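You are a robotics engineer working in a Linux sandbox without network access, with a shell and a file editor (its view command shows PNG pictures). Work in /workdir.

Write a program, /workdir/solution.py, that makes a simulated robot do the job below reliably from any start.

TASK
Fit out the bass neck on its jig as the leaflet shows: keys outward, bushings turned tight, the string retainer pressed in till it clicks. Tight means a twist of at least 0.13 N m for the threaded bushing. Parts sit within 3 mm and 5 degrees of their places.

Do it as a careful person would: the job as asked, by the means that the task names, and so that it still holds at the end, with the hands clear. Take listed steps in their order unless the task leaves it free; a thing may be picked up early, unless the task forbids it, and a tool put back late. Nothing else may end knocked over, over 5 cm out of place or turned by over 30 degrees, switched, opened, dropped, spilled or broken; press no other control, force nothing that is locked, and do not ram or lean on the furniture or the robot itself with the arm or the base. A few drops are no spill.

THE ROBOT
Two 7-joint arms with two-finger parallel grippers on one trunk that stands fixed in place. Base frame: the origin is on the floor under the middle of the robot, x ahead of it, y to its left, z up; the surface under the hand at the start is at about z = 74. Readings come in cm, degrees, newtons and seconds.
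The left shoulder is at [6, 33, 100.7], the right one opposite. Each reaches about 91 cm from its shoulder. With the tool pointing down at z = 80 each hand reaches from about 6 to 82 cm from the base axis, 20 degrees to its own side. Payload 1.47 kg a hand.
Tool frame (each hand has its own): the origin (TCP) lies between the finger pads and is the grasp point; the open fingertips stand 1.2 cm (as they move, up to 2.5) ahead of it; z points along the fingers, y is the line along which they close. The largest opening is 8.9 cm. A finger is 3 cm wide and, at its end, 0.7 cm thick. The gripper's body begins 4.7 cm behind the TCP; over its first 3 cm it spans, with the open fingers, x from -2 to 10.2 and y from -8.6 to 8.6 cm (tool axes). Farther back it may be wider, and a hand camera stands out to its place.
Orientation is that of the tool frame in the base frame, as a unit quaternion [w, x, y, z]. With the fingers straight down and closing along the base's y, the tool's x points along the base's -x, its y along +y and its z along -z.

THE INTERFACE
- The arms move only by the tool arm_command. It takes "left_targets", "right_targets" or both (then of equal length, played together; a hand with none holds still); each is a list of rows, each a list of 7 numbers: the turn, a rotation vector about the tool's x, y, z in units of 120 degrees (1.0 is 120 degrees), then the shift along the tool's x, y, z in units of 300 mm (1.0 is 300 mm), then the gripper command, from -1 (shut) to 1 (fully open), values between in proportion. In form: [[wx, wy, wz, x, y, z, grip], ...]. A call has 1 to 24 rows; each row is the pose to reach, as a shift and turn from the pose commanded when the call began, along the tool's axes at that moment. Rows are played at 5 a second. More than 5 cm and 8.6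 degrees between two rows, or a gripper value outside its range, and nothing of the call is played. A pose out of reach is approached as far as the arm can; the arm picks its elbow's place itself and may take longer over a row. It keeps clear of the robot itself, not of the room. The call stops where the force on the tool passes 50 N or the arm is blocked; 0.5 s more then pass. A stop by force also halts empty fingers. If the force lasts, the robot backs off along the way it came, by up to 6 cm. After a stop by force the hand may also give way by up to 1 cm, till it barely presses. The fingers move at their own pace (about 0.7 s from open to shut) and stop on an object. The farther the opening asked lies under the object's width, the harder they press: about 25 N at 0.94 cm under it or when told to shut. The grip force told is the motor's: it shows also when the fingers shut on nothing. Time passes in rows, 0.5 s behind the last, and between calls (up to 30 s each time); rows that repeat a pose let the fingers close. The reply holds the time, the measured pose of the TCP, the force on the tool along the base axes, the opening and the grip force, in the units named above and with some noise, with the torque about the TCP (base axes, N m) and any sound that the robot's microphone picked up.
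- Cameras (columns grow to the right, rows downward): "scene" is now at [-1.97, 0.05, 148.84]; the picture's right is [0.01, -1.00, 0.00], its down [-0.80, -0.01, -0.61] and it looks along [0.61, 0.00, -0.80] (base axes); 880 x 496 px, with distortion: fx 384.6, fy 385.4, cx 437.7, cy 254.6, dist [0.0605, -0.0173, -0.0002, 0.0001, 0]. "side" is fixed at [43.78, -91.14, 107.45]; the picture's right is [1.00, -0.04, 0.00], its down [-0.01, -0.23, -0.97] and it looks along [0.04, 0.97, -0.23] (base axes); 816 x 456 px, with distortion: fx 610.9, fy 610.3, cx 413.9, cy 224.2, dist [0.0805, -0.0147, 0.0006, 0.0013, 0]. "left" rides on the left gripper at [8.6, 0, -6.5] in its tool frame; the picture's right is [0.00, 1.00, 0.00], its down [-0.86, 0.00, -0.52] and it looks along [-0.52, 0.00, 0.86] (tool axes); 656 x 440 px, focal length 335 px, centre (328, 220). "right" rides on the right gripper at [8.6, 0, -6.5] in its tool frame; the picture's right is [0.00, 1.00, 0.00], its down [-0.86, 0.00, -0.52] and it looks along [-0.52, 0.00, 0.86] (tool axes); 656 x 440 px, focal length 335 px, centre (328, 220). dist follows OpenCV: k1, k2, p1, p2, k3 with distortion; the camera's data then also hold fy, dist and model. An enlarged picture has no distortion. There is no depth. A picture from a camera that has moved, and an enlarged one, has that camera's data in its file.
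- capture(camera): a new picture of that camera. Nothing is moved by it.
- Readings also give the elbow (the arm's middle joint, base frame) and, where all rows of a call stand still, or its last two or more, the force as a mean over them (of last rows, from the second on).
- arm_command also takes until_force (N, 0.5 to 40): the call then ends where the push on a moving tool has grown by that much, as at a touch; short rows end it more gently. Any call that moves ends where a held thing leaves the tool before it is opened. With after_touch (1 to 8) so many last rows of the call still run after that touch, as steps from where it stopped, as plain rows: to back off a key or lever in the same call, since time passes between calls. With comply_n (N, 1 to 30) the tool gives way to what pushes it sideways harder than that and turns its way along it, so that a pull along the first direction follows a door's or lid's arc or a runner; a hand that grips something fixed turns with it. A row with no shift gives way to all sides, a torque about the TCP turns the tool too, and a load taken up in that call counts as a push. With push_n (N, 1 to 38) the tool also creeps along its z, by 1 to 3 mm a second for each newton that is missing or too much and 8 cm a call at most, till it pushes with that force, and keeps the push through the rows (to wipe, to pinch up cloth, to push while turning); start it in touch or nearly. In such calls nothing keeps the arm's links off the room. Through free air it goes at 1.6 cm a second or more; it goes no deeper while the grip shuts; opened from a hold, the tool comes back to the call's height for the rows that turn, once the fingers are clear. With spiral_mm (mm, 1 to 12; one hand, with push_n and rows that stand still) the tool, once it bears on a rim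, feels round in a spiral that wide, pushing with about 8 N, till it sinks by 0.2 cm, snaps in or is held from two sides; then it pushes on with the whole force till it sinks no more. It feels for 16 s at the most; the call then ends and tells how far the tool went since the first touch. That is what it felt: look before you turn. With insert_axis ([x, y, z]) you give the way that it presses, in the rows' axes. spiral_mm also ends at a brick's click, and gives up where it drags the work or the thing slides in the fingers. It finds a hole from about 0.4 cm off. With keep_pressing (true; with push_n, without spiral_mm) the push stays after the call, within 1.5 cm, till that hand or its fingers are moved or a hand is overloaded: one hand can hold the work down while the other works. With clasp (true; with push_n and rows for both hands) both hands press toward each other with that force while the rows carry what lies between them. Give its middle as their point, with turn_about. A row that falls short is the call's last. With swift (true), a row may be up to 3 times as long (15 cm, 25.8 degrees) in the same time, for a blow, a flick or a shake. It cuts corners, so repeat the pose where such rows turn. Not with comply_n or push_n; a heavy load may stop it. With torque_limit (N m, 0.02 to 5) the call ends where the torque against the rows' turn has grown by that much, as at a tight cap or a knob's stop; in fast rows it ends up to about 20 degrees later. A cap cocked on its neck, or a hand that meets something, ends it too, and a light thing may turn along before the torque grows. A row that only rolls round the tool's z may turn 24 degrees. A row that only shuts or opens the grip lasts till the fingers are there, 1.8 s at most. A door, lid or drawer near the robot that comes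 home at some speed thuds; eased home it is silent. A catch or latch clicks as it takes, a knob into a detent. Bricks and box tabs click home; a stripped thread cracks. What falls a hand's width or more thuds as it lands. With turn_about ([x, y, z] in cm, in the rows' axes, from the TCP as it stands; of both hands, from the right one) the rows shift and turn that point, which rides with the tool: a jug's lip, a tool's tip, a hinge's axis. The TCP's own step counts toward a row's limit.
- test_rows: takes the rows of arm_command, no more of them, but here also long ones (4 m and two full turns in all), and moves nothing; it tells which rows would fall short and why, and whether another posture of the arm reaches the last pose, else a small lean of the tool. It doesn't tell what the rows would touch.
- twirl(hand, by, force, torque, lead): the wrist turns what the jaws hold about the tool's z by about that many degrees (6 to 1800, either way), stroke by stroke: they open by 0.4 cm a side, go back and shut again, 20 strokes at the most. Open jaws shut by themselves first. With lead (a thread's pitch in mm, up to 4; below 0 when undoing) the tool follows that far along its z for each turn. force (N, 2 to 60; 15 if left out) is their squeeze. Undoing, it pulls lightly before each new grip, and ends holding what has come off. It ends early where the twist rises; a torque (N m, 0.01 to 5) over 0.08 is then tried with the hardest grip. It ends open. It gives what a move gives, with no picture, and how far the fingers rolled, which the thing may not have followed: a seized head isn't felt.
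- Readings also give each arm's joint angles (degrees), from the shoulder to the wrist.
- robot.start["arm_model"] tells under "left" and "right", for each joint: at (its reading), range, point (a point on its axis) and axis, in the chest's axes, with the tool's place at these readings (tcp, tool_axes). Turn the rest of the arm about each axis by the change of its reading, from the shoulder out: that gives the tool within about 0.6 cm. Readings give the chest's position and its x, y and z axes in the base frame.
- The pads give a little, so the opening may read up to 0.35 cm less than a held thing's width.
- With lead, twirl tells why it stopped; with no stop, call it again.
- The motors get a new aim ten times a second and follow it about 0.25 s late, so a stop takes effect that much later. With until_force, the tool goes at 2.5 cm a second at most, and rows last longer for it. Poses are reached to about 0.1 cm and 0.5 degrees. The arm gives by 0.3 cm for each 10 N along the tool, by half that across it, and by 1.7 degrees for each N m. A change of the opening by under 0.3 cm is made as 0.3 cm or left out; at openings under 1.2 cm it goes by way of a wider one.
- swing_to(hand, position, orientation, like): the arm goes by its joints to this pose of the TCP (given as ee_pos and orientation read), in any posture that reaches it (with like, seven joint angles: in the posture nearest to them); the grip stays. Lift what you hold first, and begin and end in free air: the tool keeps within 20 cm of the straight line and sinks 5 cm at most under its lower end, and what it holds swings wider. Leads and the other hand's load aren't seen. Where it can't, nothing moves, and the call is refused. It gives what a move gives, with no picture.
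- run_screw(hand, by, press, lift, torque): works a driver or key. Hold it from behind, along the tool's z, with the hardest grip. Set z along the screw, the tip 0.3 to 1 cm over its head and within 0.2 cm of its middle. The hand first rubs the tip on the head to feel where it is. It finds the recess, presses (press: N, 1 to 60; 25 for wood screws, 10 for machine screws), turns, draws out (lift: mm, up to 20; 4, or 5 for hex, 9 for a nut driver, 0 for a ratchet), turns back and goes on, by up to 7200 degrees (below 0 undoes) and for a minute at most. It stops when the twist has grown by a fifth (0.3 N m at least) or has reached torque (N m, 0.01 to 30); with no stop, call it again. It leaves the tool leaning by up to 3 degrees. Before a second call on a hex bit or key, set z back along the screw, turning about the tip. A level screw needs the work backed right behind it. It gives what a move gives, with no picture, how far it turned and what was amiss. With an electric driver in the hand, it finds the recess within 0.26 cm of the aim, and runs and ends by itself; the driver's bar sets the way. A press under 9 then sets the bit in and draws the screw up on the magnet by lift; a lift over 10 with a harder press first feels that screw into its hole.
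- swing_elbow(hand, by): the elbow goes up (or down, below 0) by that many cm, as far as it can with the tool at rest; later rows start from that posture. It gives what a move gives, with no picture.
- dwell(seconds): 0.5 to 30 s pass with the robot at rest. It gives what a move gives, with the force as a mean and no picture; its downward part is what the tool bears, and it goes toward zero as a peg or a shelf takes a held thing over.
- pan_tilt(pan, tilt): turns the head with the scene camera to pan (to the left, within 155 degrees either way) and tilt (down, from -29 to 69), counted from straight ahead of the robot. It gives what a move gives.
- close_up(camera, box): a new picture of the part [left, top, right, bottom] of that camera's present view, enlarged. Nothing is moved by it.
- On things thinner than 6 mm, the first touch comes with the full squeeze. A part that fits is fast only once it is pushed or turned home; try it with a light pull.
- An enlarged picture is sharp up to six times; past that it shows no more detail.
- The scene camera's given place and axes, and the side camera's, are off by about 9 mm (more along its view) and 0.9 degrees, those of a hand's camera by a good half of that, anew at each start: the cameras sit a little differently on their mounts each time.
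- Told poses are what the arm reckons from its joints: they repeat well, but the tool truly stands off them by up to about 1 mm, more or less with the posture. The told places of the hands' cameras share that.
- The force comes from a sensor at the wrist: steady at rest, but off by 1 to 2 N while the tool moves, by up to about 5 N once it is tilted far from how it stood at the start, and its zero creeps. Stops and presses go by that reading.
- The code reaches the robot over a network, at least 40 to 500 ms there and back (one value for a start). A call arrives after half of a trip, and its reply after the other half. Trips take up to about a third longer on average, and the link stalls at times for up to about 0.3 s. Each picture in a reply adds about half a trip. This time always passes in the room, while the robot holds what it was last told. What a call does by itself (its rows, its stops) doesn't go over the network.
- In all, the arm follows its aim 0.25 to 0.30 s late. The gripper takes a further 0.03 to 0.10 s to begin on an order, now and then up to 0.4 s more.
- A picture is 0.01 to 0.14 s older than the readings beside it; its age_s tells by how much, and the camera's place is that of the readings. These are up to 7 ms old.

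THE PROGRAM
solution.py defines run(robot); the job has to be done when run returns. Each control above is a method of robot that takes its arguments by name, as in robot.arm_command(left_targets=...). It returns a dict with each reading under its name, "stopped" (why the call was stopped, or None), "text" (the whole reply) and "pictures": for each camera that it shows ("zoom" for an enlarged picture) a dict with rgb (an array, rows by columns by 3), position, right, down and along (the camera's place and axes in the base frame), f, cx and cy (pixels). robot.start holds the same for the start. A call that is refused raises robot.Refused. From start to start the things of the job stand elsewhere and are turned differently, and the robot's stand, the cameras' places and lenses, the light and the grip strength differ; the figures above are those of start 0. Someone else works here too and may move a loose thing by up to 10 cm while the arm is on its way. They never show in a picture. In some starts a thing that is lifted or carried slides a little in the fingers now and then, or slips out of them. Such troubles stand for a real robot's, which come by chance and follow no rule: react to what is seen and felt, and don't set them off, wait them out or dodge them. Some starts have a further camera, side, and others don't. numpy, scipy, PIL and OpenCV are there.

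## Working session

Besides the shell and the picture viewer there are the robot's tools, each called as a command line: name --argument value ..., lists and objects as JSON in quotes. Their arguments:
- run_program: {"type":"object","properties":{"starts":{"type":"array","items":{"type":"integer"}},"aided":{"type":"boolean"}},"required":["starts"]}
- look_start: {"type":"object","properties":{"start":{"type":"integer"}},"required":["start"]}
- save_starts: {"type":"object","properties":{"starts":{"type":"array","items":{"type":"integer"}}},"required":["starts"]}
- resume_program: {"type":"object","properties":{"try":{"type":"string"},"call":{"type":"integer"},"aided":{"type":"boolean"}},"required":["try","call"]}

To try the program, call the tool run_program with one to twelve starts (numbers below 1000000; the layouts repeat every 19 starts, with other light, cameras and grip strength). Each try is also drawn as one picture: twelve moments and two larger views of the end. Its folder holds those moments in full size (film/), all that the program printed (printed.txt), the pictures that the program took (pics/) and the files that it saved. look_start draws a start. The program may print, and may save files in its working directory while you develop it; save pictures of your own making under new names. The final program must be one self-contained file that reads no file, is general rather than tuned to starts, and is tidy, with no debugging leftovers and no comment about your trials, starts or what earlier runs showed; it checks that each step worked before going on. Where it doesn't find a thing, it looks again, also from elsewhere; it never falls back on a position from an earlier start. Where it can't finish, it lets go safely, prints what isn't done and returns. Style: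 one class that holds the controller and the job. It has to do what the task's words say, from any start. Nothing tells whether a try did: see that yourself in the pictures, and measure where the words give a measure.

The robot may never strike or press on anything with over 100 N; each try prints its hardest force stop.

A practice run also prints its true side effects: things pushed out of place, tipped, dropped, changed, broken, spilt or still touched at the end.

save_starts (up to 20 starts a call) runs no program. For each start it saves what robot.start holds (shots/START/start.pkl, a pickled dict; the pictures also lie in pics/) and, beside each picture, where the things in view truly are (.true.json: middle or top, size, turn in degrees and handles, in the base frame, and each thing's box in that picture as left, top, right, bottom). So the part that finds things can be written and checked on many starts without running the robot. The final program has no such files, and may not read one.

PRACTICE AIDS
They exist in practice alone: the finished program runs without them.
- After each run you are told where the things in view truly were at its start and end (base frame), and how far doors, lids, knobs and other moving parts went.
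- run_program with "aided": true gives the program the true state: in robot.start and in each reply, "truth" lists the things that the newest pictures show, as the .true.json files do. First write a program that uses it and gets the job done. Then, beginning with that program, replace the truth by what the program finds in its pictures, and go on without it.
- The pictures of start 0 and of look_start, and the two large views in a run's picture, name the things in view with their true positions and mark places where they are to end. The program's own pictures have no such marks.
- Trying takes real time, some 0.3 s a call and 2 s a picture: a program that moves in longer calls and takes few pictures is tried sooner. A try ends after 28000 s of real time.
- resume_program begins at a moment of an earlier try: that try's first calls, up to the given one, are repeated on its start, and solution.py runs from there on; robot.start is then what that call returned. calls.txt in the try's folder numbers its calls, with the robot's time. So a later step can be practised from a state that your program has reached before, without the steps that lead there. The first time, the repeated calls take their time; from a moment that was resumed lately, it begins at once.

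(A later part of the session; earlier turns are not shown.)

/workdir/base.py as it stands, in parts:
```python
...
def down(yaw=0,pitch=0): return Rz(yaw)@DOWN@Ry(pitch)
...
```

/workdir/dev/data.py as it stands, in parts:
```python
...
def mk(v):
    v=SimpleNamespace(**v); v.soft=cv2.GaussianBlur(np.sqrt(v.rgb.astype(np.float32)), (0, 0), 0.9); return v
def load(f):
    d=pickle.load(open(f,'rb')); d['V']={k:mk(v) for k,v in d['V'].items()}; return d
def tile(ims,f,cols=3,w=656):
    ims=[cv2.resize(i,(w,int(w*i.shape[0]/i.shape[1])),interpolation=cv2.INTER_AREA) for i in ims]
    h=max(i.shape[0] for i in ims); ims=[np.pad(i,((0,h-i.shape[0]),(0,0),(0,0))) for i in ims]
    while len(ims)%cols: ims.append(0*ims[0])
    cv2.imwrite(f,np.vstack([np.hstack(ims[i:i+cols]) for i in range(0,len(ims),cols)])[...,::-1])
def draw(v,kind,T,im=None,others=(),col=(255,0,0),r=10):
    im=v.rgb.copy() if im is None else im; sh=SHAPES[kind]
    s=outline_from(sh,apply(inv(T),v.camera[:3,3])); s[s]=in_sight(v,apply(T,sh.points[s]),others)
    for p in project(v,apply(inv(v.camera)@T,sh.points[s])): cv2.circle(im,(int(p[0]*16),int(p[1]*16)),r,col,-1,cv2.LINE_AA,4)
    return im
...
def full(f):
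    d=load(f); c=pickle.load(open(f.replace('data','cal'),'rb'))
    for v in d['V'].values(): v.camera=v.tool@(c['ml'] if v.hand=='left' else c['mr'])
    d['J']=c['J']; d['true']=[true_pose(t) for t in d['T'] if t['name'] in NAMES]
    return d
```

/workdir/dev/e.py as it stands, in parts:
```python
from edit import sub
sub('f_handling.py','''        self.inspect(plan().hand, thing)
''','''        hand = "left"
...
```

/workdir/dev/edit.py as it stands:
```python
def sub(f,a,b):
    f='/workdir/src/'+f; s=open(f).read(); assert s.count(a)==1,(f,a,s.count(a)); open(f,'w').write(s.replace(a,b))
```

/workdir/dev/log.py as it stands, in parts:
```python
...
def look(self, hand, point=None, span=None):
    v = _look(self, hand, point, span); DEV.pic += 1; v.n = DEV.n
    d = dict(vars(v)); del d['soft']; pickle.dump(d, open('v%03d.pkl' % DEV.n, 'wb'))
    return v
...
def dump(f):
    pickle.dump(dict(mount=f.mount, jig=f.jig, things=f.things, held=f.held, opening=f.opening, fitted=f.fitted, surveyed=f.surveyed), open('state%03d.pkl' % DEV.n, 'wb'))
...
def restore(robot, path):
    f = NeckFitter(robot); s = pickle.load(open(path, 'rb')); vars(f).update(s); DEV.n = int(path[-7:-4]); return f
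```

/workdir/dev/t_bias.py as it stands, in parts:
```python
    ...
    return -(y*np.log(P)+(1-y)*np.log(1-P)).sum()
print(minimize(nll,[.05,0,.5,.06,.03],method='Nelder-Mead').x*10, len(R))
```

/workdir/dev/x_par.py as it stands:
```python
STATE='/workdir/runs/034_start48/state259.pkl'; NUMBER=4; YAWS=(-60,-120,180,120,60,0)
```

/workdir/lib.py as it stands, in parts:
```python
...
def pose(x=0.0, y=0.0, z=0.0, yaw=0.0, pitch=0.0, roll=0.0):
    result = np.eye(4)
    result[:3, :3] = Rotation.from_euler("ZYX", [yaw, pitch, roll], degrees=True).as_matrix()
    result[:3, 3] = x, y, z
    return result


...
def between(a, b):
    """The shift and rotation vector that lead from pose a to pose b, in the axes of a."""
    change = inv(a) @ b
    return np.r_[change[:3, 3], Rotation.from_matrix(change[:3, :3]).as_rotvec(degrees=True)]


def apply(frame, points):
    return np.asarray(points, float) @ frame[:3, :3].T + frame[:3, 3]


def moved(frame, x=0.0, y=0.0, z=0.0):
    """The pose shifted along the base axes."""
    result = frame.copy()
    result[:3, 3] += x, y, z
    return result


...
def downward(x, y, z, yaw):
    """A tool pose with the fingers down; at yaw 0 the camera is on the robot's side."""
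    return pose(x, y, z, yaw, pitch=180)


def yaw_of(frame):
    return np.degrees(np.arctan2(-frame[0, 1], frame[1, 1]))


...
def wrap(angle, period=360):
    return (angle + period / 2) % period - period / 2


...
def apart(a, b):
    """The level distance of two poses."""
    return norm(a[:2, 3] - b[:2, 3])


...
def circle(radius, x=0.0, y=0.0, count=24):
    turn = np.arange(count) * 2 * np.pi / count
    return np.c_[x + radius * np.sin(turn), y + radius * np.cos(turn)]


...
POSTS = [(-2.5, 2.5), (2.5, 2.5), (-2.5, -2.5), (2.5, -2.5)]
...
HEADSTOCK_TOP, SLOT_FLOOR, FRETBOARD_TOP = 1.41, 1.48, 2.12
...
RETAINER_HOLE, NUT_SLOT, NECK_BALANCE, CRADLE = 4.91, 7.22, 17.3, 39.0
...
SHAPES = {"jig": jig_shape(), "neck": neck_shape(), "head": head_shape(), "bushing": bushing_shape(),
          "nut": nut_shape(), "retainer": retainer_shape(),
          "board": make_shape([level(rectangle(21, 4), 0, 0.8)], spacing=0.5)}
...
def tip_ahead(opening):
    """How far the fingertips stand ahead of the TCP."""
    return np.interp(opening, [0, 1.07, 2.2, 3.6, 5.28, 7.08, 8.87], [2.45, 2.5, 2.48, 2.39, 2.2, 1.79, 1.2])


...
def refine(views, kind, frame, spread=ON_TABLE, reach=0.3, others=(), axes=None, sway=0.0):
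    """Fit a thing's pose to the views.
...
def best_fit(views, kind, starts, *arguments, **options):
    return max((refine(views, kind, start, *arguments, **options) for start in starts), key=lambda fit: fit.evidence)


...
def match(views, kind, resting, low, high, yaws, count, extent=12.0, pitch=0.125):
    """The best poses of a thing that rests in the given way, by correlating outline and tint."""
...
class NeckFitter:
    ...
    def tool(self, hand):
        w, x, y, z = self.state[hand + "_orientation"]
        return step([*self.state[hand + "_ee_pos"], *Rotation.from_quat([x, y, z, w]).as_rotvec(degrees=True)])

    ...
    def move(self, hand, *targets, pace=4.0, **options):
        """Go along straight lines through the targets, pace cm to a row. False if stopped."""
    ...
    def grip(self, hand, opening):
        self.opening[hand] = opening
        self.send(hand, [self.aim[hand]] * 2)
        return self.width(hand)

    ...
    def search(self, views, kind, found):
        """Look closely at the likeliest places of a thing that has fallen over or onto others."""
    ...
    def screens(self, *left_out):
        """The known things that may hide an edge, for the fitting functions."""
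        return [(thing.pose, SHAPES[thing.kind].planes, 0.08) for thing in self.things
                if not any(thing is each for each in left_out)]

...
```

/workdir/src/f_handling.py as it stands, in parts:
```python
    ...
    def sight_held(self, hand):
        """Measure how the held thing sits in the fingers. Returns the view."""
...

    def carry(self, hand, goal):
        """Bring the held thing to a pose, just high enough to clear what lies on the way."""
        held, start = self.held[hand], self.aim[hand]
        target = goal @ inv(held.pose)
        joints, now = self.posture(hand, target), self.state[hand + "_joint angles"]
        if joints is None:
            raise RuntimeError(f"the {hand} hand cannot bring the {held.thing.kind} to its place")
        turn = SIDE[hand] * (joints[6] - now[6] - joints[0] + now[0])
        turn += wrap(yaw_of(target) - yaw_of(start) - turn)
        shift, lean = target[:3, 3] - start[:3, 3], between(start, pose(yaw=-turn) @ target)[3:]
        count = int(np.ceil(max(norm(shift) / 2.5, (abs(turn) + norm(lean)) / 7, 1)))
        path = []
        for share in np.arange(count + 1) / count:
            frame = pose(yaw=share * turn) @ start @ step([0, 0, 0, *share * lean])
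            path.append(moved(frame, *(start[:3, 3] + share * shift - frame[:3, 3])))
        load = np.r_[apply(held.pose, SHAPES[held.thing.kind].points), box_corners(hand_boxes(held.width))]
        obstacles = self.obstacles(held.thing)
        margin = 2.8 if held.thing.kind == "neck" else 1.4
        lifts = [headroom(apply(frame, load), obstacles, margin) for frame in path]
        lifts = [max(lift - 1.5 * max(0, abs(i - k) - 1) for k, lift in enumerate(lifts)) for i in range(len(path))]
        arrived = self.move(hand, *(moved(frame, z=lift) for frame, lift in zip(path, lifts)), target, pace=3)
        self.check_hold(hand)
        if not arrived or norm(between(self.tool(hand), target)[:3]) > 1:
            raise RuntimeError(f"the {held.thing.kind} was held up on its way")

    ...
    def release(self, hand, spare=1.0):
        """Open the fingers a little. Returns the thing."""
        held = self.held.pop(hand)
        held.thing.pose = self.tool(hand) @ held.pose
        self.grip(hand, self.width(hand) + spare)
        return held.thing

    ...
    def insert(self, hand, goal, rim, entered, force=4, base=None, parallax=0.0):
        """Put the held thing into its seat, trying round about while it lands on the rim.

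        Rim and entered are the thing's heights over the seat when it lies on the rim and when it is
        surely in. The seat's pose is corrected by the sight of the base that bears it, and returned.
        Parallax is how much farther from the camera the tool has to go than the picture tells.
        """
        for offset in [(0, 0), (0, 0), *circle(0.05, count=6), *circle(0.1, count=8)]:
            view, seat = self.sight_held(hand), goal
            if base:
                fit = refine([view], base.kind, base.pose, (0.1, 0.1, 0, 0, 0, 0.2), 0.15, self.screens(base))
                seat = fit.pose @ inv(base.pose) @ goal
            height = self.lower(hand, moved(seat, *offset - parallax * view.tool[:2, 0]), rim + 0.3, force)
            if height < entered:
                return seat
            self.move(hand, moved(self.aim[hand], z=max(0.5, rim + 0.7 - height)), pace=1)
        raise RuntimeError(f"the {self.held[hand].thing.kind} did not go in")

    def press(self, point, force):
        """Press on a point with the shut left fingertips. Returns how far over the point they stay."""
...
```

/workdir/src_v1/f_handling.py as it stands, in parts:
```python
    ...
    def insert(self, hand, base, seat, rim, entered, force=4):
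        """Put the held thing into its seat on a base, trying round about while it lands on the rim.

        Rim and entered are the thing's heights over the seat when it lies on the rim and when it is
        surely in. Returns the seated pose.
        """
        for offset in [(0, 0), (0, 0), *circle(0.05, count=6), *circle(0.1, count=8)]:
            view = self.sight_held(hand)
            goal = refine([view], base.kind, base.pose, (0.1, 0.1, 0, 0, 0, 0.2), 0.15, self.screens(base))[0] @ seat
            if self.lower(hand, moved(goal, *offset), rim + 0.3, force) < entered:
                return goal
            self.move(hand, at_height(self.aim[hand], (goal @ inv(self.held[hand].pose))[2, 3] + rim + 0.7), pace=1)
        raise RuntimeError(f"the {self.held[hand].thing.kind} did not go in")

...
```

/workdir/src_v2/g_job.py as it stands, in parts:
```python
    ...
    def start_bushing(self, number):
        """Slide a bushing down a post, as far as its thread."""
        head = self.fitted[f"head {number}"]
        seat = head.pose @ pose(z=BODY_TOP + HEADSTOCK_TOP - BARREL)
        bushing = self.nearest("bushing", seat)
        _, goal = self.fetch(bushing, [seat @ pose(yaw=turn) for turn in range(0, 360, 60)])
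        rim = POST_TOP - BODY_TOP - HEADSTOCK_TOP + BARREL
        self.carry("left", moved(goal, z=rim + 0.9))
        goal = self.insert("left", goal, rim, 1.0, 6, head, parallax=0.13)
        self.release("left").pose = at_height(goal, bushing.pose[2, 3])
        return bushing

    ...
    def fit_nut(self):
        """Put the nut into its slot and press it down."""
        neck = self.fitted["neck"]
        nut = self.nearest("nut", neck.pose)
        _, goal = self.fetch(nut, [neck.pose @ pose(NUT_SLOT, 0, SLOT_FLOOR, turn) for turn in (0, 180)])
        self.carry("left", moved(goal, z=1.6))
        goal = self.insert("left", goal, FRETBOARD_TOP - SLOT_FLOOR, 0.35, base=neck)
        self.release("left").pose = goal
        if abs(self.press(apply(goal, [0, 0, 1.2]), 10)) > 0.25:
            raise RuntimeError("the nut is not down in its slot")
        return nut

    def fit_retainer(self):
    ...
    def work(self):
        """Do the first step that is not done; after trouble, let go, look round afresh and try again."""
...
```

resume_program --try "034_start48" --call 259 --aided true

```text
start 48: the program ran to its end; ended at 1336 s after 206 calls; force stops 0; side effects: bn bush3 is still touched; picture: runs/035_start48/film.png
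truly, at the start (base frame, cm): machine head middle [49.2, 39.4, 76.4], turned 155.0 degrees; machine head middle [39.3, 30.3, 76.4], turned 45.0 degrees; machine head middle [38.6, 23.2, 76.4], turned 91.0 degrees; machine head middle [34.1, 15.3, 76.4], turned -164.0 degrees; bass neck middle [67.3, 11.4, 75.0], turned -95.0 degrees; bone nut middle [37.2, 5.8, 74.6], turned 72.0 degrees; threaded bushing middle [31.9, 27.2, 74.8], turned -92.0 degrees; threaded bushing middle [58.1, 14.7, 74.8], turned -67.0 degrees; threaded bushing middle [49.5, -21.7, 74.8], turned 160.0 degrees; threaded bushing middle [41.0, 11.0, 74.8], turned 89.0 degrees; string retainer middle [46.5, -3.5, 75.0], turned -157.0 degrees; bushing board middle [38.3, -12.5, 74.9], turned -90.0 degrees; power plug middle [53.7, -34.1, 74.5], turned 90.0 degrees; burnt valve middle [40.8, 64.0, 79.2], turned -90.0 degrees; power lead middle [42.5, -36.2, 74.2]; power plug middle [53.7, -38.3, 74.5], turned 90.0 degrees
truly, at the end (base frame, cm): machine head middle [55.9, 28.5, 77.6], turned 89.0 degrees; machine head middle [46.7, 28.6, 77.6], turned -91.0 degrees; machine head middle [55.9, 23.5, 77.6], turned 89.0 degrees; machine head middle [46.7, 23.6, 77.6], turned -90.0 degrees; bass neck middle [51.2, 7.8, 77.6], turned -90.0 degrees; bone nut middle [37.2, 5.8, 74.6], turned 72.0 degrees; threaded bushing middle [48.8, 28.5, 78.0], turned -118.0 degrees; threaded bushing middle [53.8, 28.5, 78.0], turned -117.0 degrees; threaded bushing middle [48.7, 23.6, 81.3], turned -30.0 degrees; threaded bushing middle [53.8, 23.5, 78.0], turned 62.0 degrees; string retainer middle [46.5, -3.5, 75.0], turned -157.0 degrees; patch lead middle [42.3, -44.7, 74.3]; power lead middle [42.5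, -53.4, 74.2]; power lead middle [42.5, -36.2, 74.2]; patch plug middle [54.5, -46.9, 74.6], turned 90.0 degrees; patch plug middle [54.5, -42.7, 74.6], turned 90.0 degrees
real 220s
```

```bash
cd /workdir/dev; grep "BB\|SLID" ../runs/035_start48/log.txt; python3 - <<'E'
from data import *
R='../runs/035_start48/'
ims=[]
for f in sorted(glob.glob(R+'f*_head_*')):
    d=pickle.load(open(f,'rb'))
    if d['who']!='dev_run': continue
    n=d['views'][0]; v=mk(pickle.load(open(R+'v%03d.pkl'%n,'rb'))); im=v.rgb.copy()
    draw(v,'head',d['T'],im,d['others'],col=(255,0,0),r=20)
    b=pickle.load(open(R+'f%03d_bushing_0.pkl'%n,'rb')); draw(v,'bushing',b['T'],im,col=(0,0,255),r=20); ims.append(im[:,130:530])
tile(ims,'/tmp/a.png',3,440)
E
```

```text
   BB yaw -60 q7 130 post [48.8  23.47] sup 0.77 held [-0.01 -0.02  3.49] 
   BB   x -0.32:2.85 -0.24:2.84 -0.10:2.86 -0.05:2.83 0.03:2.77 0.04:2.76 0.16:2.28 
   BB   y -0.07:2.62 -0.05:2.30 0.00:2.24 -0.01:2.69 0.10:2.78 at 0.15
   BB yaw -119 q7 71 post [48.81 23.63] sup 0.88 held [-0.01 -0.02  3.49] 
   BB   x -0.23:2.85 -0.25:2.86 -0.05:2.69 -0.04:2.68 -0.00:2.71 0.02:2.30 0.09:2.75 
   BB   y -0.08:2.36 -0.06:2.27 -0.01:2.73 0.06:2.79 0.18:2.87 at 0.01
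   BB yaw -179 q7 11 post [48.84 23.58] sup 0.83 held [-0.01 -0.02  3.49] 
   BB   x -0.28:2.85 -0.09:2.65 -0.05:2.32 -0.05:2.28 -0.02:2.27 0.05:2.75 0.15:2.86 
   BB   y -0.06:2.28 -0.04:2.19 0.03:2.24 0.01:2.69 0.20:2.85 at -0.04
   BB yaw 121 q7 -48 post [48.8  23.48] sup 0.85 held [-0.01 -0.02  3.49] 
   BB   x -0.33:2.84 -0.08:2.69 -0.06:2.29 -0.04:2.24 -0.06:2.29 -0.01:2.68 0.15:2.86 
   BB   y -0.11:2.74 -0.07:2.73 0.00:2.28 0.01:2.28 0.05:2.68 at -0.05
   BB yaw 61 q7 -108 post [48.7  23.47] sup 0.91 held [-0.01 -0.02  3.49] 
   BB   x -0.28:2.83 -0.13:2.72 -0.08:2.72 -0.05:2.24 -0.02:2.25 0.02:2.65 0.06:2.75 
   BB   y -0.11:2.71 -0.08:2.68 -0.01:2.27 0.00:2.24 0.02:2.32 at -0.03
   BB 0 the left hand cannot bring the bushing to its place
```

View /tmp/a.png

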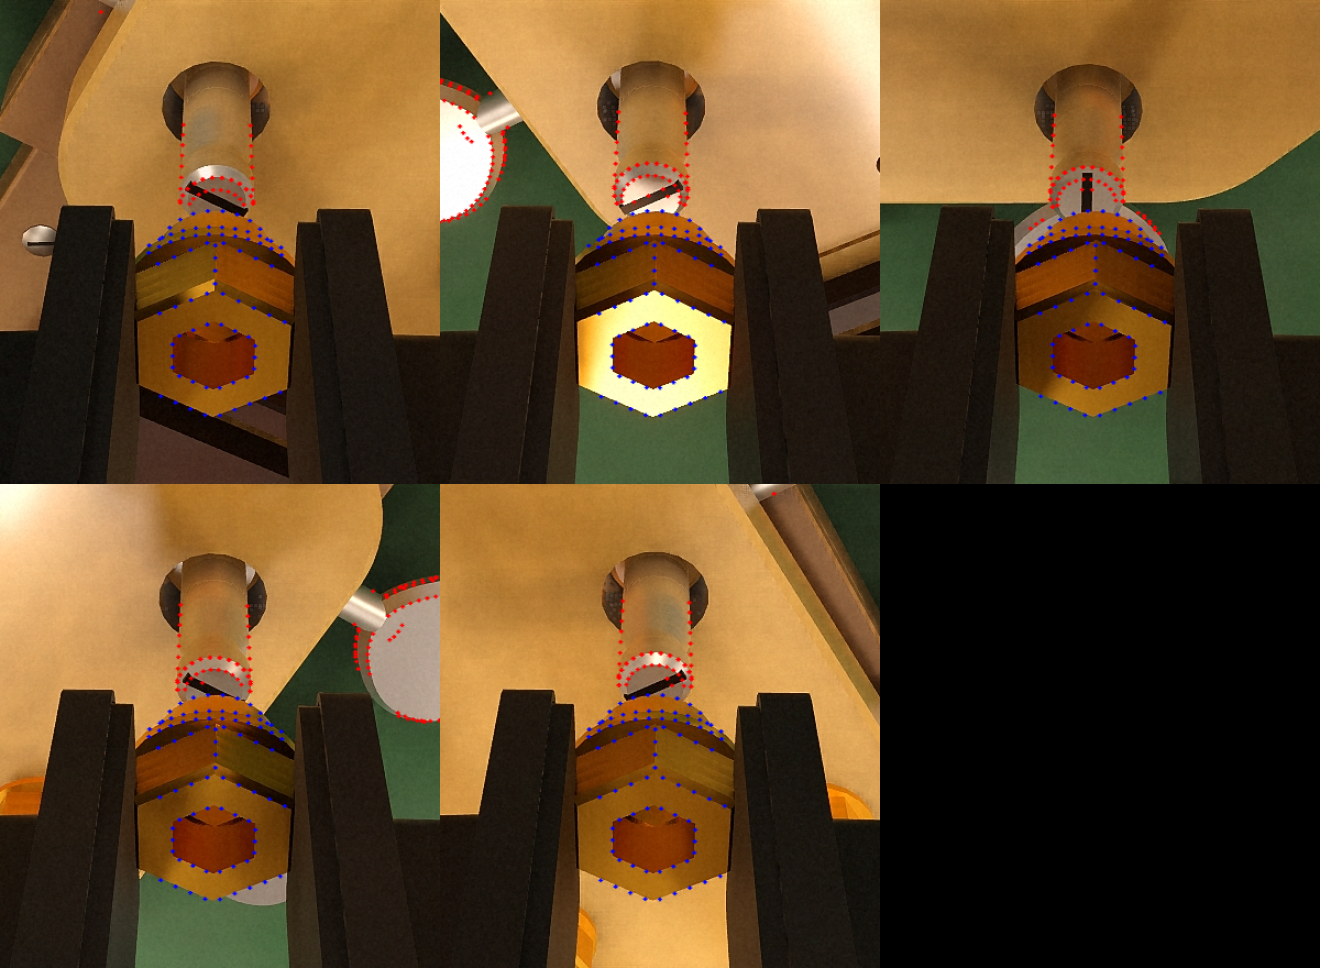

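```bash
cd /workdir/dev; cat > t_bias3.py <<'E'
from data import *
import re
from multiprocessing import Pool
def vec(s): return np.array(s.split(),float)
GOAL={'bushing':None}
def attempts(f):
    R=os.path.dirname(f); L=open(f).read().split('\n'); out=[]
    for i,l in enumerate(L):
        m=re.match(r'   fit insert (\w+) \[(\d+)\]',l)
        if not m: continue
        n=int(m.group(2)); k=i+1
        while k<len(L) and not L[k].startswith('   -> lower'): k+=1
        if k>i+4: continue
        p=re.search(r'\} \[([^]]*)\] yaw (\S+)',L[k-1])
        fs=[pickle.load(open(x,'rb')) for x in sorted(glob.glob(R+'/f%03d_*'%n))]
        base=[d for d in fs if d['who']=='insert'][0]; held=[d for d in fs if d['who']=='sight_held']
        if any('SLID' in x for x in L[i-1:i]): continue
        sup=[float(re.search(r'sup (\S+)',x).group(1)) for x in L[i-3:i] if 'sight_held' in x and 'sup' in x]
        H=held[0] if len(sup)<2 or sup[-1]<=sup[0]+0.08 else held[-1]
        view=mk(pickle.load(open(R+'/v%03d.pkl'%n,'rb')))
        at=H['T'][:2,3]+vec(p.group(1))[:2]-view.tool[:2,3]
        X=view.tool[:2,0]; A=np.c_[X,view.tool[:2,1]].T
        fits=[refine([view],base['kind'],moved(base['frame'],*d*X),base['spread'],0.15,base['others']) for d in (0,-0.12,0.12)]
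        out.append(dict(run=R[8:],n=n,kind=H['kind'],h=float(L[k].split()[-1]),yaw=yaw_of(view.tool),A=A,at=at,frame=base['frame'],fits=[(x.pose,x.support,x.evidence) for x in fits]))
    return out
if __name__=='__main__':
    fs=[f for f in sorted(glob.glob('../runs/0*/log.txt')) if 20<=int(f.split('/')[2][:3])<=34]
    D=sum(Pool(2).map(attempts,fs),[]); pickle.dump(D,open('bias.pkl','wb')); print(len(D))
E
time python3 t_bias3.py; cat > t_bias4.py <<'E'
from data import *
D=pickle.load(open('bias.pkl','rb'))
from scipy.optimize import minimize
from scipy.special import expit
def local(d):
    if d['kind']=='bushing': return np.zeros(3)
    if d['kind']=='nut': return np.array([NUT_SLOT,0,0])
    if d['kind']=='retainer': return np.array([RETAINER_HOLE,0,0])
    return min((np.array([x,y,0]) for x,y in POSTS),key=lambda p:norm(apply(d['frame'],p)[:2]-d['at']))
ims=[]
for kind,lim in (('bushing',1),('head',.3),('retainer',.45)):
  for mode in ('old','multi'):
    S=[d for d in D if d['kind']==kind]
    pick=lambda d:d['fits'][0] if mode=='old' else max(d['fits'],key=lambda x:x[2])
    E=np.array([d['A']@(d['at']-apply(pick(d)[0],local(d))[:2]) for d in S]); y=np.array([d['h']<lim for d in S])
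    def nll(p):
        P=expit((p[2]-np.hypot(E[:,0]-p[0],E[:,1]-p[1]))/p[3]).clip(1e-2,1-1e-2); return -(y*np.log(P)+(1-y)*np.log(1-P)).sum()
    r=minimize(nll,[-.05,0,.08,.03],method='Nelder-Mead'); print(kind,mode,len(S),y.sum(),'nll %.1f'%r.fun,(r.x).round(3).tolist(),'changed',sum(apart(d['fits'][0][0],pick(d)[0])>.04 for d in S))
    im=np.full((400,400,3),255,np.uint8); cv2.line(im,(200,0),(200,400),(200,200,200)); cv2.line(im,(0,200),(400,200),(200,200,200))
    for e,ok in zip(E,y): cv2.circle(im,(int(200+600*e[0]),int(200-600*e[1])),2,(0,160,0) if ok else (255,0,0),-1)
    cv2.putText(im,kind+' '+mode,(5,15),0,.5,(0,0,0)); ims.append(im)
tile(ims[0::2]+ims[1::2],'/tmp/a.png',3,400)
E
python3 t_bias4.py
```

```text
multiprocessing.pool.RemoteTraceback: 
"""
Traceback (most recent call last):
  File "/workdir/dev/t_bias3.py", line 21, in attempts
    at=H['T'][:2,3]+vec(p.group(1))[:2]-view.tool[:2,3]
                        ^^^^^^^
AttributeError: 'NoneType' object has no attribute 'group'
"""

The above exception was the direct cause of the following exception:

Traceback (most recent call last):
  File "/workdir/dev/t_bias3.py", line 28, in <module>
    D=sum(Pool(2).map(attempts,fs),[]); pickle.dump(D,open('bias.pkl','wb')); print(len(D))
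          ~~~~~~~~~~~^^^^^^^^^^^^^
AttributeError: 'NoneType' object has no attribute 'group'

real	0m52.816s
user	1m34.532s
sys	0m1.540s
Traceback (most recent call last):
  File "/workdir/dev/t_bias4.py", line 2, in <module>
    D=pickle.load(open('bias.pkl','rb'))
                  ~~~~^^^^^^^^^^^^^^^^^
FileNotFoundError: [Errno 2] No such file or directory: 'bias.pkl'
```

View /tmp/a.png

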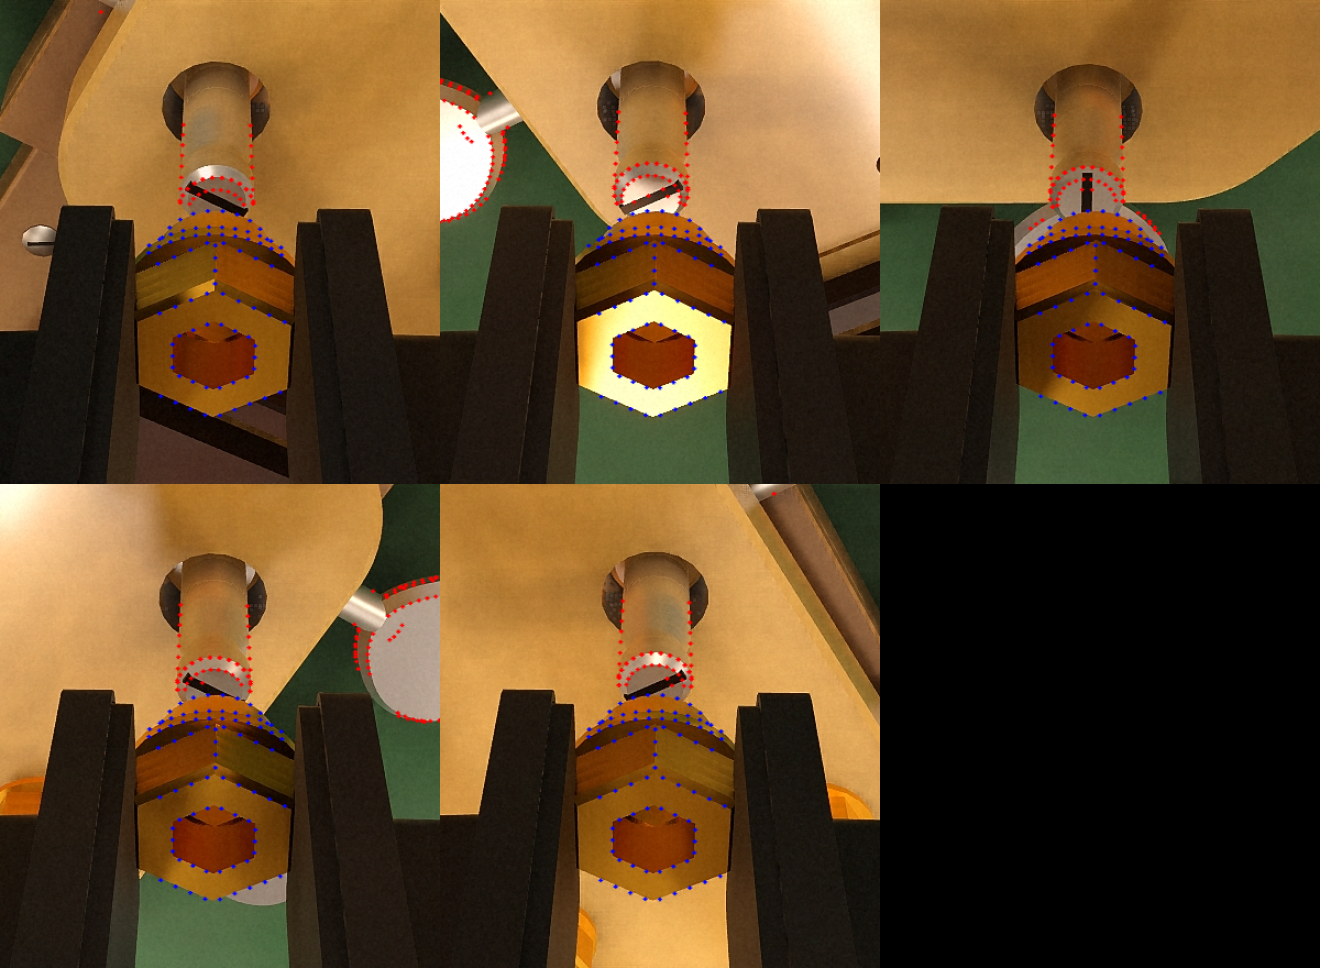

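```bash
cd /workdir/dev; python3 - <<'E'
s=open('t_bias3.py').read()
s=s.replace("L[k-1])","[x for x in L[i:k] if x.startswith('#')][-1])").replace("k>i+4","k>i+6")
open('t_bias3.py','w').write(s)
E
rm /tmp/a.png; python3 t_bias3.py 2>&1 | tail -3; python3 t_bias4.py
```

```text
851
bushing old 332 210 nll 155.2 [-0.089, -0.021, 0.08, 0.023] changed 0
bushing multi 332 210 nll 131.7 [-0.096, -0.028, 0.092, 0.023] changed 41
head old 405 259 nll 237.0 [0.039, 0.009, 0.088, 0.045] changed 0
head multi 405 259 nll 237.4 [0.039, 0.009, 0.088, 0.045] changed 0
retainer old 47 40 nll 16.5 [0.037, 0.075, 0.133, 0.023] changed 0
retainer multi 47 40 nll 16.3 [0.037, 0.076, 0.133, 0.023] changed 1
```

View /tmp/a.png

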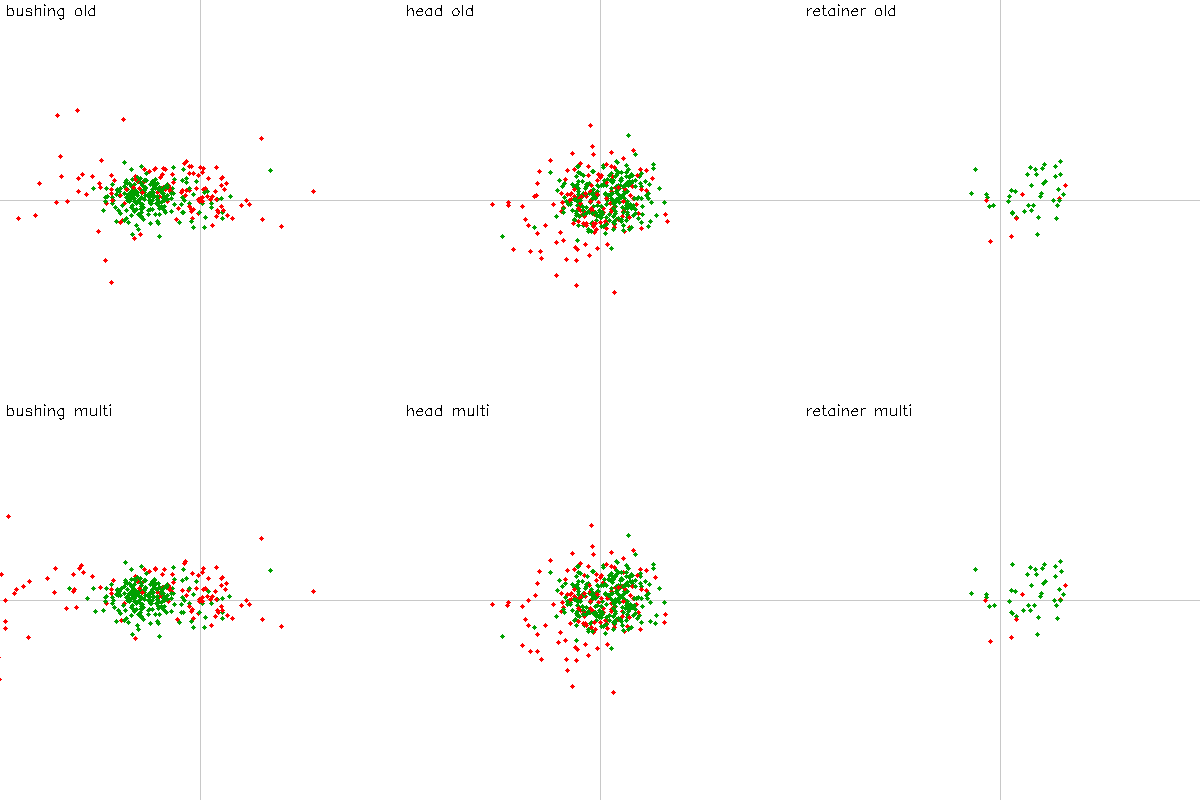

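```bash
cd /workdir/dev; python3 - <<'E'
from edit import sub
sub('f_handling.py','''                fit = refine([view], base.kind, base.pose, (0.1, 0.1, 0, 0, 0, 0.2), 0.15, self.screens(base))
''','''                starts = [moved(base.pose, *shift * view.tool[:2, 0]) for shift in (0, -0.12, 0.12)]
                fit = best_fit([view], base.kind, starts, (0.1, 0.1, 0, 0, 0, 0.2), 0.15, self.screens(base))
''')
sub('g_job.py','parallax=0.13','parallax=0.12')
E
../lg 34:40 "== fit_nut" | sed '/== fit_ret/,$d' | cut -c1-150; grep "   jig" ../runs/034_start40/log.txt | tr -d 'array()'; for f in ../runs/03[0-4]*/log.txt; do sed -n '/== fit_nut/,/== fit_ret/p' $f | grep "fit sight_held\|SLID\|> lower" | tail -3 | sed 's/.* d \[//; s/  */ /g' | tr '\n' ' ' | cut -c1-110; echo " ${f:8:11}"; done | sort -n | sed -n '1,5p;$p'
```

```text
== fit_nut () call 293
 plan nut fit left w 0.6 o 1.8 lean 0 roll 0 to [51.29 18.87 78.08] tilt 0 0.1s
 best inspect nut [296, 298] sup 0.96 ev 42 [32.23 16.14 74. ] yaw 177.6 tilt 0 d [-0.07 -0.02 0 0. 0 0.07]
 best inspect nut [296, 298] sup 0.96 ev 42 [32.23 16.14 74. ] yaw 177.6 tilt 0 d [0 0 0 0. 0 -0.]
 plan nut fit left w 0.6 o 1.8 lean 0 roll 0 to [51.29 18.87 78.08] tilt 0 0.1s
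 fit take nut [301] sup 0.96 ev 19 [32.24 16.07 74. ] yaw 177.5 tilt 0 d [-0.01 0.07 0 0. 0 -0.12]
#302 1153s move<take l n=3 {'uf': 5} [32.17 16.03 77.29] yaw 87.6 tilt 0.3 w 1.84 F [0.7, 0.0, 0.3] 
#303 1154s grip<take l n=2 [32.17 16.03 77.31] yaw 87.4 tilt 0.3 w 0.60 F [0.5, -0.2, 0.6] 
#304 1155s move<take l n=3 [32.19 16.01 78.5 ] yaw 87.4 tilt 0.3 w 0.60 F [0.5, -0.3, -0.2] 
#305 1159s move<carry l n=17 [51.28 18.85 82.92] yaw 179.8 tilt 0.3 w 0.60 F [0.7, -0.1, -0.1] 
 fit sight_held nut [306] sup 0.93 ev 7 [51.32 18.85 79.69] yaw -90.3 tilt 0 d [ 0.02 0 0 0 0 0 ]
 best sight_held nut [306] sup 0.93 ev 7 [51.23 18.85 79.61] yaw -90.3 tilt 0 d [-0.06 0 0.09 0 -0.11 0 ]
 fit insert neck [306] sup 0.74 ev 18 [51.31 26.08 76.6 ] yaw -90.3 tilt 0 d [ 0 0.02 0 0. 0 -0.27]
#307 1161s move<lower l n=2 [51.18 18.82 82.22] yaw 179.8 tilt 0.3 w 0.60 F [0.7, -0.3, 0.2] 
#308 1162s move<lower l n=7 {'uf': 4} [51.26 18.86 81.4 ] yaw 179.8 tilt 0.3 w 0.60 F [0.7, 0.0, 0.4] r6 TOUCH
 -> lower 0.092
#309 1164s grip<release l n=2 [51.26 18.86 81.4 ] yaw 179.8 tilt 0.3 w 1.60 F [0.7, -0.3, 0.4] 
#310 1165s move<press l n=2 [51.2 18.82 84.22] yaw 179.8 tilt 0.3 w 1.60 F [0.5, 0.1, 0.2] 
#311 1166s grip<press l n=2 [51.24 18.86 84.26] yaw 179.8 tilt 0.3 w 0.00 F [0.5, -0.4, 0.1] 
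#312 1167s move<press l n=3 [51.31 18.83 82.68] yaw 179.8 tilt 0.0 w 0.00 F [0.9, -0.2, 0.0] 
#313 1173s press l n=24 {'uf': 10} [51.34 18.82 81.71] yaw 179.8 tilt 0.2 w 0.00 F [-0.8, 0.1, 9.2] 
#314 1174s move<press l n=2 [51.23 18.92 84.24] yaw -179.7 tilt 0.3 w 0.00 F [0.6, -0.3, 0.1] 
 -> press -0.02
   jig [[51.29, 26.09], -90.01, [-0.06, -0.06, -0.18, -0.46,  0.37,  0.1 ], [51.27, 26.1 ], -89.98, [-0.46, -0.32, -0.45, -0.15,  0.4 , -0.18]]
-0.14 0.02 0. 0. 0. 0. ]  -> lower -0.008 
-0.12 0.01 0. 0. -0. 0. ]  -> lower 0.042 
-0.09 -0.01 0. 0. 0. 0. ]  -> lower -0.048 
-0.08 -0.04 0. 0. -0. -0. ]  -> lower 0.002 
-0.06 -0.02 0. -0. -0. 0. ]  -> lower 0.042 
 034_start50
```

```bash
cd /workdir/dev; cat > t_nutoff.py <<'E'
from data import *
out=[];ims=[]
for R in sorted(glob.glob('../runs/03[0-4]*')):
    fs=[f for f in sorted(glob.glob(R+'/f*_neck_2.pkl'))]
    if not fs: continue
    d=pickle.load(open(fs[-1],'rb')); n=d['views'][0]
    if not glob.glob(R+'/f%03d_retainer*'%n): continue
    v=mk(pickle.load(open(R+'/v%03d.pkl'%n,'rb')))
    goal=d['T']@pose(NUT_SLOT,0,SLOT_FLOOR)
    f=best_fit([v],'nut',[goal@pose(y=y) for y in (0,-.15,.15)],(0.3,0.3,0,0,0,1),0.15,[(d['T'],SHAPES['neck'].planes,0.02)])
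    out.append('%s:%.2f,%.2f(%.2f)'%(R.split('start')[1],*(inv(goal)@f.pose)[:2,3],f.support))
print(' '.join(out))
E
python3 t_nutoff.py
```

```text
19:-0.03,0.02(0.93) 20:0.02,0.05(0.95) 21:0.01,0.02(0.97) 22:-0.02,0.04(0.94) 23:-0.03,0.04(0.97) 24:-0.02,-0.00(0.96) 25:0.04,0.05(0.92) 26:0.04,0.07(0.94) 27:-0.02,0.06(0.95) 28:-0.02,-0.01(0.95) 29:-0.02,0.10(0.95) 30:0.04,0.01(0.93) 31:-0.02,0.04(0.99) 32:0.03,-0.08(0.92) 33:0.06,0.04(0.94) 34:0.03,0.07(0.92) 35:0.03,0.01(0.97) 36:-0.03,0.00(0.95) 37:-0.00,0.00(0.85) 38:0.03,0.03(0.99) 39:0.00,-0.02(0.93) 40:0.03,-0.19(0.95) 41:0.05,0.03(0.94) 42:-0.05,0.02(0.95) 43:-0.03,0.05(0.94) 44:0.02,-0.03(0.96) 45:-0.04,0.01(0.96) 46:-0.01,0.06(0.97) 47:0.00,0.02(0.98) 48:0.01,0.02(1.00) 49:-0.03,0.04(0.96) 50:0.02,-0.08(0.95)
```

```bash
cd /workdir/dev; python3 - <<'E'
from edit import sub
sub('f_handling.py','''            view, seat = self.sight_held(hand), goal
            if base:
                starts = [moved(base.pose, *shift * view.tool[:2, 0]) for shift in (0, -0.12, 0.12)]
                fit = best_fit([view], base.kind, starts, (0.1, 0.1, 0, 0, 0, 0.2), 0.15, self.screens(base))
                seat = fit.pose @ inv(base.pose) @ goal
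''','''            view = self.sight_held(hand)
            seat = self.sight_seat(view, base, goal) if base else goal
''')
sub('f_handling.py','''    def carry(self, hand, goal):
''','''    def sight_seat(self, view, base, seat):
        """A seat's pose, corrected by the sight of the thing that bears it."""
        starts = [moved(base.pose, *shift * view.tool[:2, 0]) for shift in (0, -0.12, 0.12)]
        fit = best_fit([view], base.kind, starts, (0.1, 0.1, 0, 0, 0, 0.2), 0.15, self.screens(base))
        return fit.pose @ inv(base.pose) @ seat

    def carry(self, hand, goal):
''')
sub('g_job.py','''        """Put the nut into its slot and press it down."""''','''        """Put the nut into its slot, press it down and centre it."""''')
sub('g_job.py','''        goal = self.insert("left", goal, FRETBOARD_TOP - SLOT_FLOOR, 0.35, base=neck)
        self.release("left").pose = goal
        if abs(self.press(apply(goal, [0, 0, 1.2]), 10)) > 0.25:
            raise RuntimeError("the nut is not down in its slot")
        return nut
''','''        seat = self.insert("left", goal, FRETBOARD_TOP - SLOT_FLOOR, 0.35, base=neck)
        self.release("left").pose = seat
        if abs(self.press(apply(seat, [0, 0, 1.2]), 10)) > 0.25:
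            raise RuntimeError("the nut is not down in its slot")
        self.centre_nut(nut, goal)
        return nut

    def centre_nut(self, nut, goal):
        """Look at the nut from above, and slide it along its slot while it is off the middle."""
        self.grip("left", 1.8)
        for _ in range(3):
            view = self.look("left", goal[:3, 3], 8)
            seat = self.sight_seat(view, self.fitted["neck"], goal)
            starts = [seat @ pose(y=y) for y in (0, -0.25, 0.25, -0.5, 0.5)]
            fit = best_fit([view], "nut", starts, (0.3, 0.3, 0, 0, 0, 1), 0.15, self.screens(nut))
            off = between(seat, fit.pose)[1]
            if fit.support < 0.6 or abs(off) < 0.13:
                return
            yaw = 180 + wrap(yaw_of(seat) + 90, 180)
            self.move("left", downward(*apply(fit.pose, [0, 0, 0.8 + tip_ahead(0.6)]), yaw), until_force=5)
            self.grip("left", 0)
            self.move("left", moved(self.aim["left"], *-off * seat[:2, 1]))
            self.grip("left", 1.8)
            self.move("left", moved(self.aim["left"], z=3.5))
''')
E
cat > x_nut.py <<'E'
def dev_run(robot):
    f = restore(robot, STATE)
    _ins = f.insert
    def ins(hand, goal, *a, **k): return _ins(hand, goal @ pose(y=OFF), *a, **k) if f.held[hand].thing.kind == 'nut' else _ins(hand, goal, *a, **k)
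    f.insert = ins
    f.work()
E
echo "STATE='/workdir/runs/034_start40/state293.pkl'; OFF=0.4" > x_par.py; cd ..; ./build.sh dev/log.py dev/x_nut.py dev/x_par.py; awk 'length>120' src/*.py; grep "== fit_nut" runs/034_start45/log.txt runs/034_start46/log.txt
```

```text
runs/034_start45/log.txt:== fit_nut () call 356
runs/034_start46/log.txt:== fit_nut () call 298
```

resume_program --try "034_start40" --call 293 --aided true

```text
start 40: the program ran to its end; ended at 1257 s after 67 calls; force stops 0; side effects: none; picture: runs/036_start40/film.png
truly, at the start (base frame, cm): machine head middle [38.9, 27.5, 76.4], turned 72.0 degrees; machine head middle [38.8, 17.1, 76.4], turned -132.0 degrees; machine head middle [40.3, 37.7, 76.4], turned 179.0 degrees; machine head middle [43.9, 3.1, 76.4], turned -79.0 degrees; bass neck middle [67.3, 5.9, 75.0], turned 100.0 degrees; bone nut middle [32.2, 16.1, 74.6], turned -2.0 degrees; threaded bushing middle [32.9, -0.7, 74.8], turned 110.0 degrees; threaded bushing middle [42.8, -3.5, 75.7], turned -110.0 degrees; threaded bushing middle [36.6, -17.6, 74.8], turned -109.0 degrees; threaded bushing middle [32.0, 10.2, 74.8], turned 80.0 degrees; string retainer middle [37.2, 5.0, 74.8], turned 154.0 degrees; bushing board middle [41.6, -11.3, 74.9], turned -91.0 degrees; power plug middle [53.7, -34.1, 74.5], turned 90.0 degrees; power lead middle [42.5, -36.2, 74.2]; power plug middle [53.7, -38.3, 74.5], turned 90.0 degrees; burnt valve middle [40.8, 64.0, 79.2], turned -90.0 degrees
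truly, at the end (base frame, cm): machine head middle [55.9, 28.5, 77.6], turned 89.0 degrees; machine head middle [46.7, 28.6, 77.6], turned -91.0 degrees; machine head middle [55.9, 23.5, 77.6], turned 90.0 degrees; machine head middle [46.7, 23.6, 77.6], turned -91.0 degrees; bass neck middle [51.2, 7.8, 77.6], turned -90.0 degrees; bone nut middle [51.3, 18.8, 78.7], turned 89.0 degrees; threaded bushing middle [48.8, 28.5, 78.0], turned 125.0 degrees; threaded bushing middle [53.8, 23.5, 78.0], turned -114.0 degrees; threaded bushing middle [48.8, 23.5, 78.0], turned -114.0 degrees; threaded bushing middle [53.8, 28.5, 78.0], turned 65.0 degrees; string retainer middle [51.3, 21.1, 78.1], turned -179.0 degrees; patch lead middle [42.3, -44.7, 74.3]; power lead middle [42.5, -53.4, 74.2]; power lead middle [42.5, -36.2, 74.2]; burnt valve middle [40.8, 64.0, 79.2], turned -90.0 degrees; valve holder middle [40.8, 64.0, 74.9], turned -90.0 degrees
real 81s The neck is fitted out.
```

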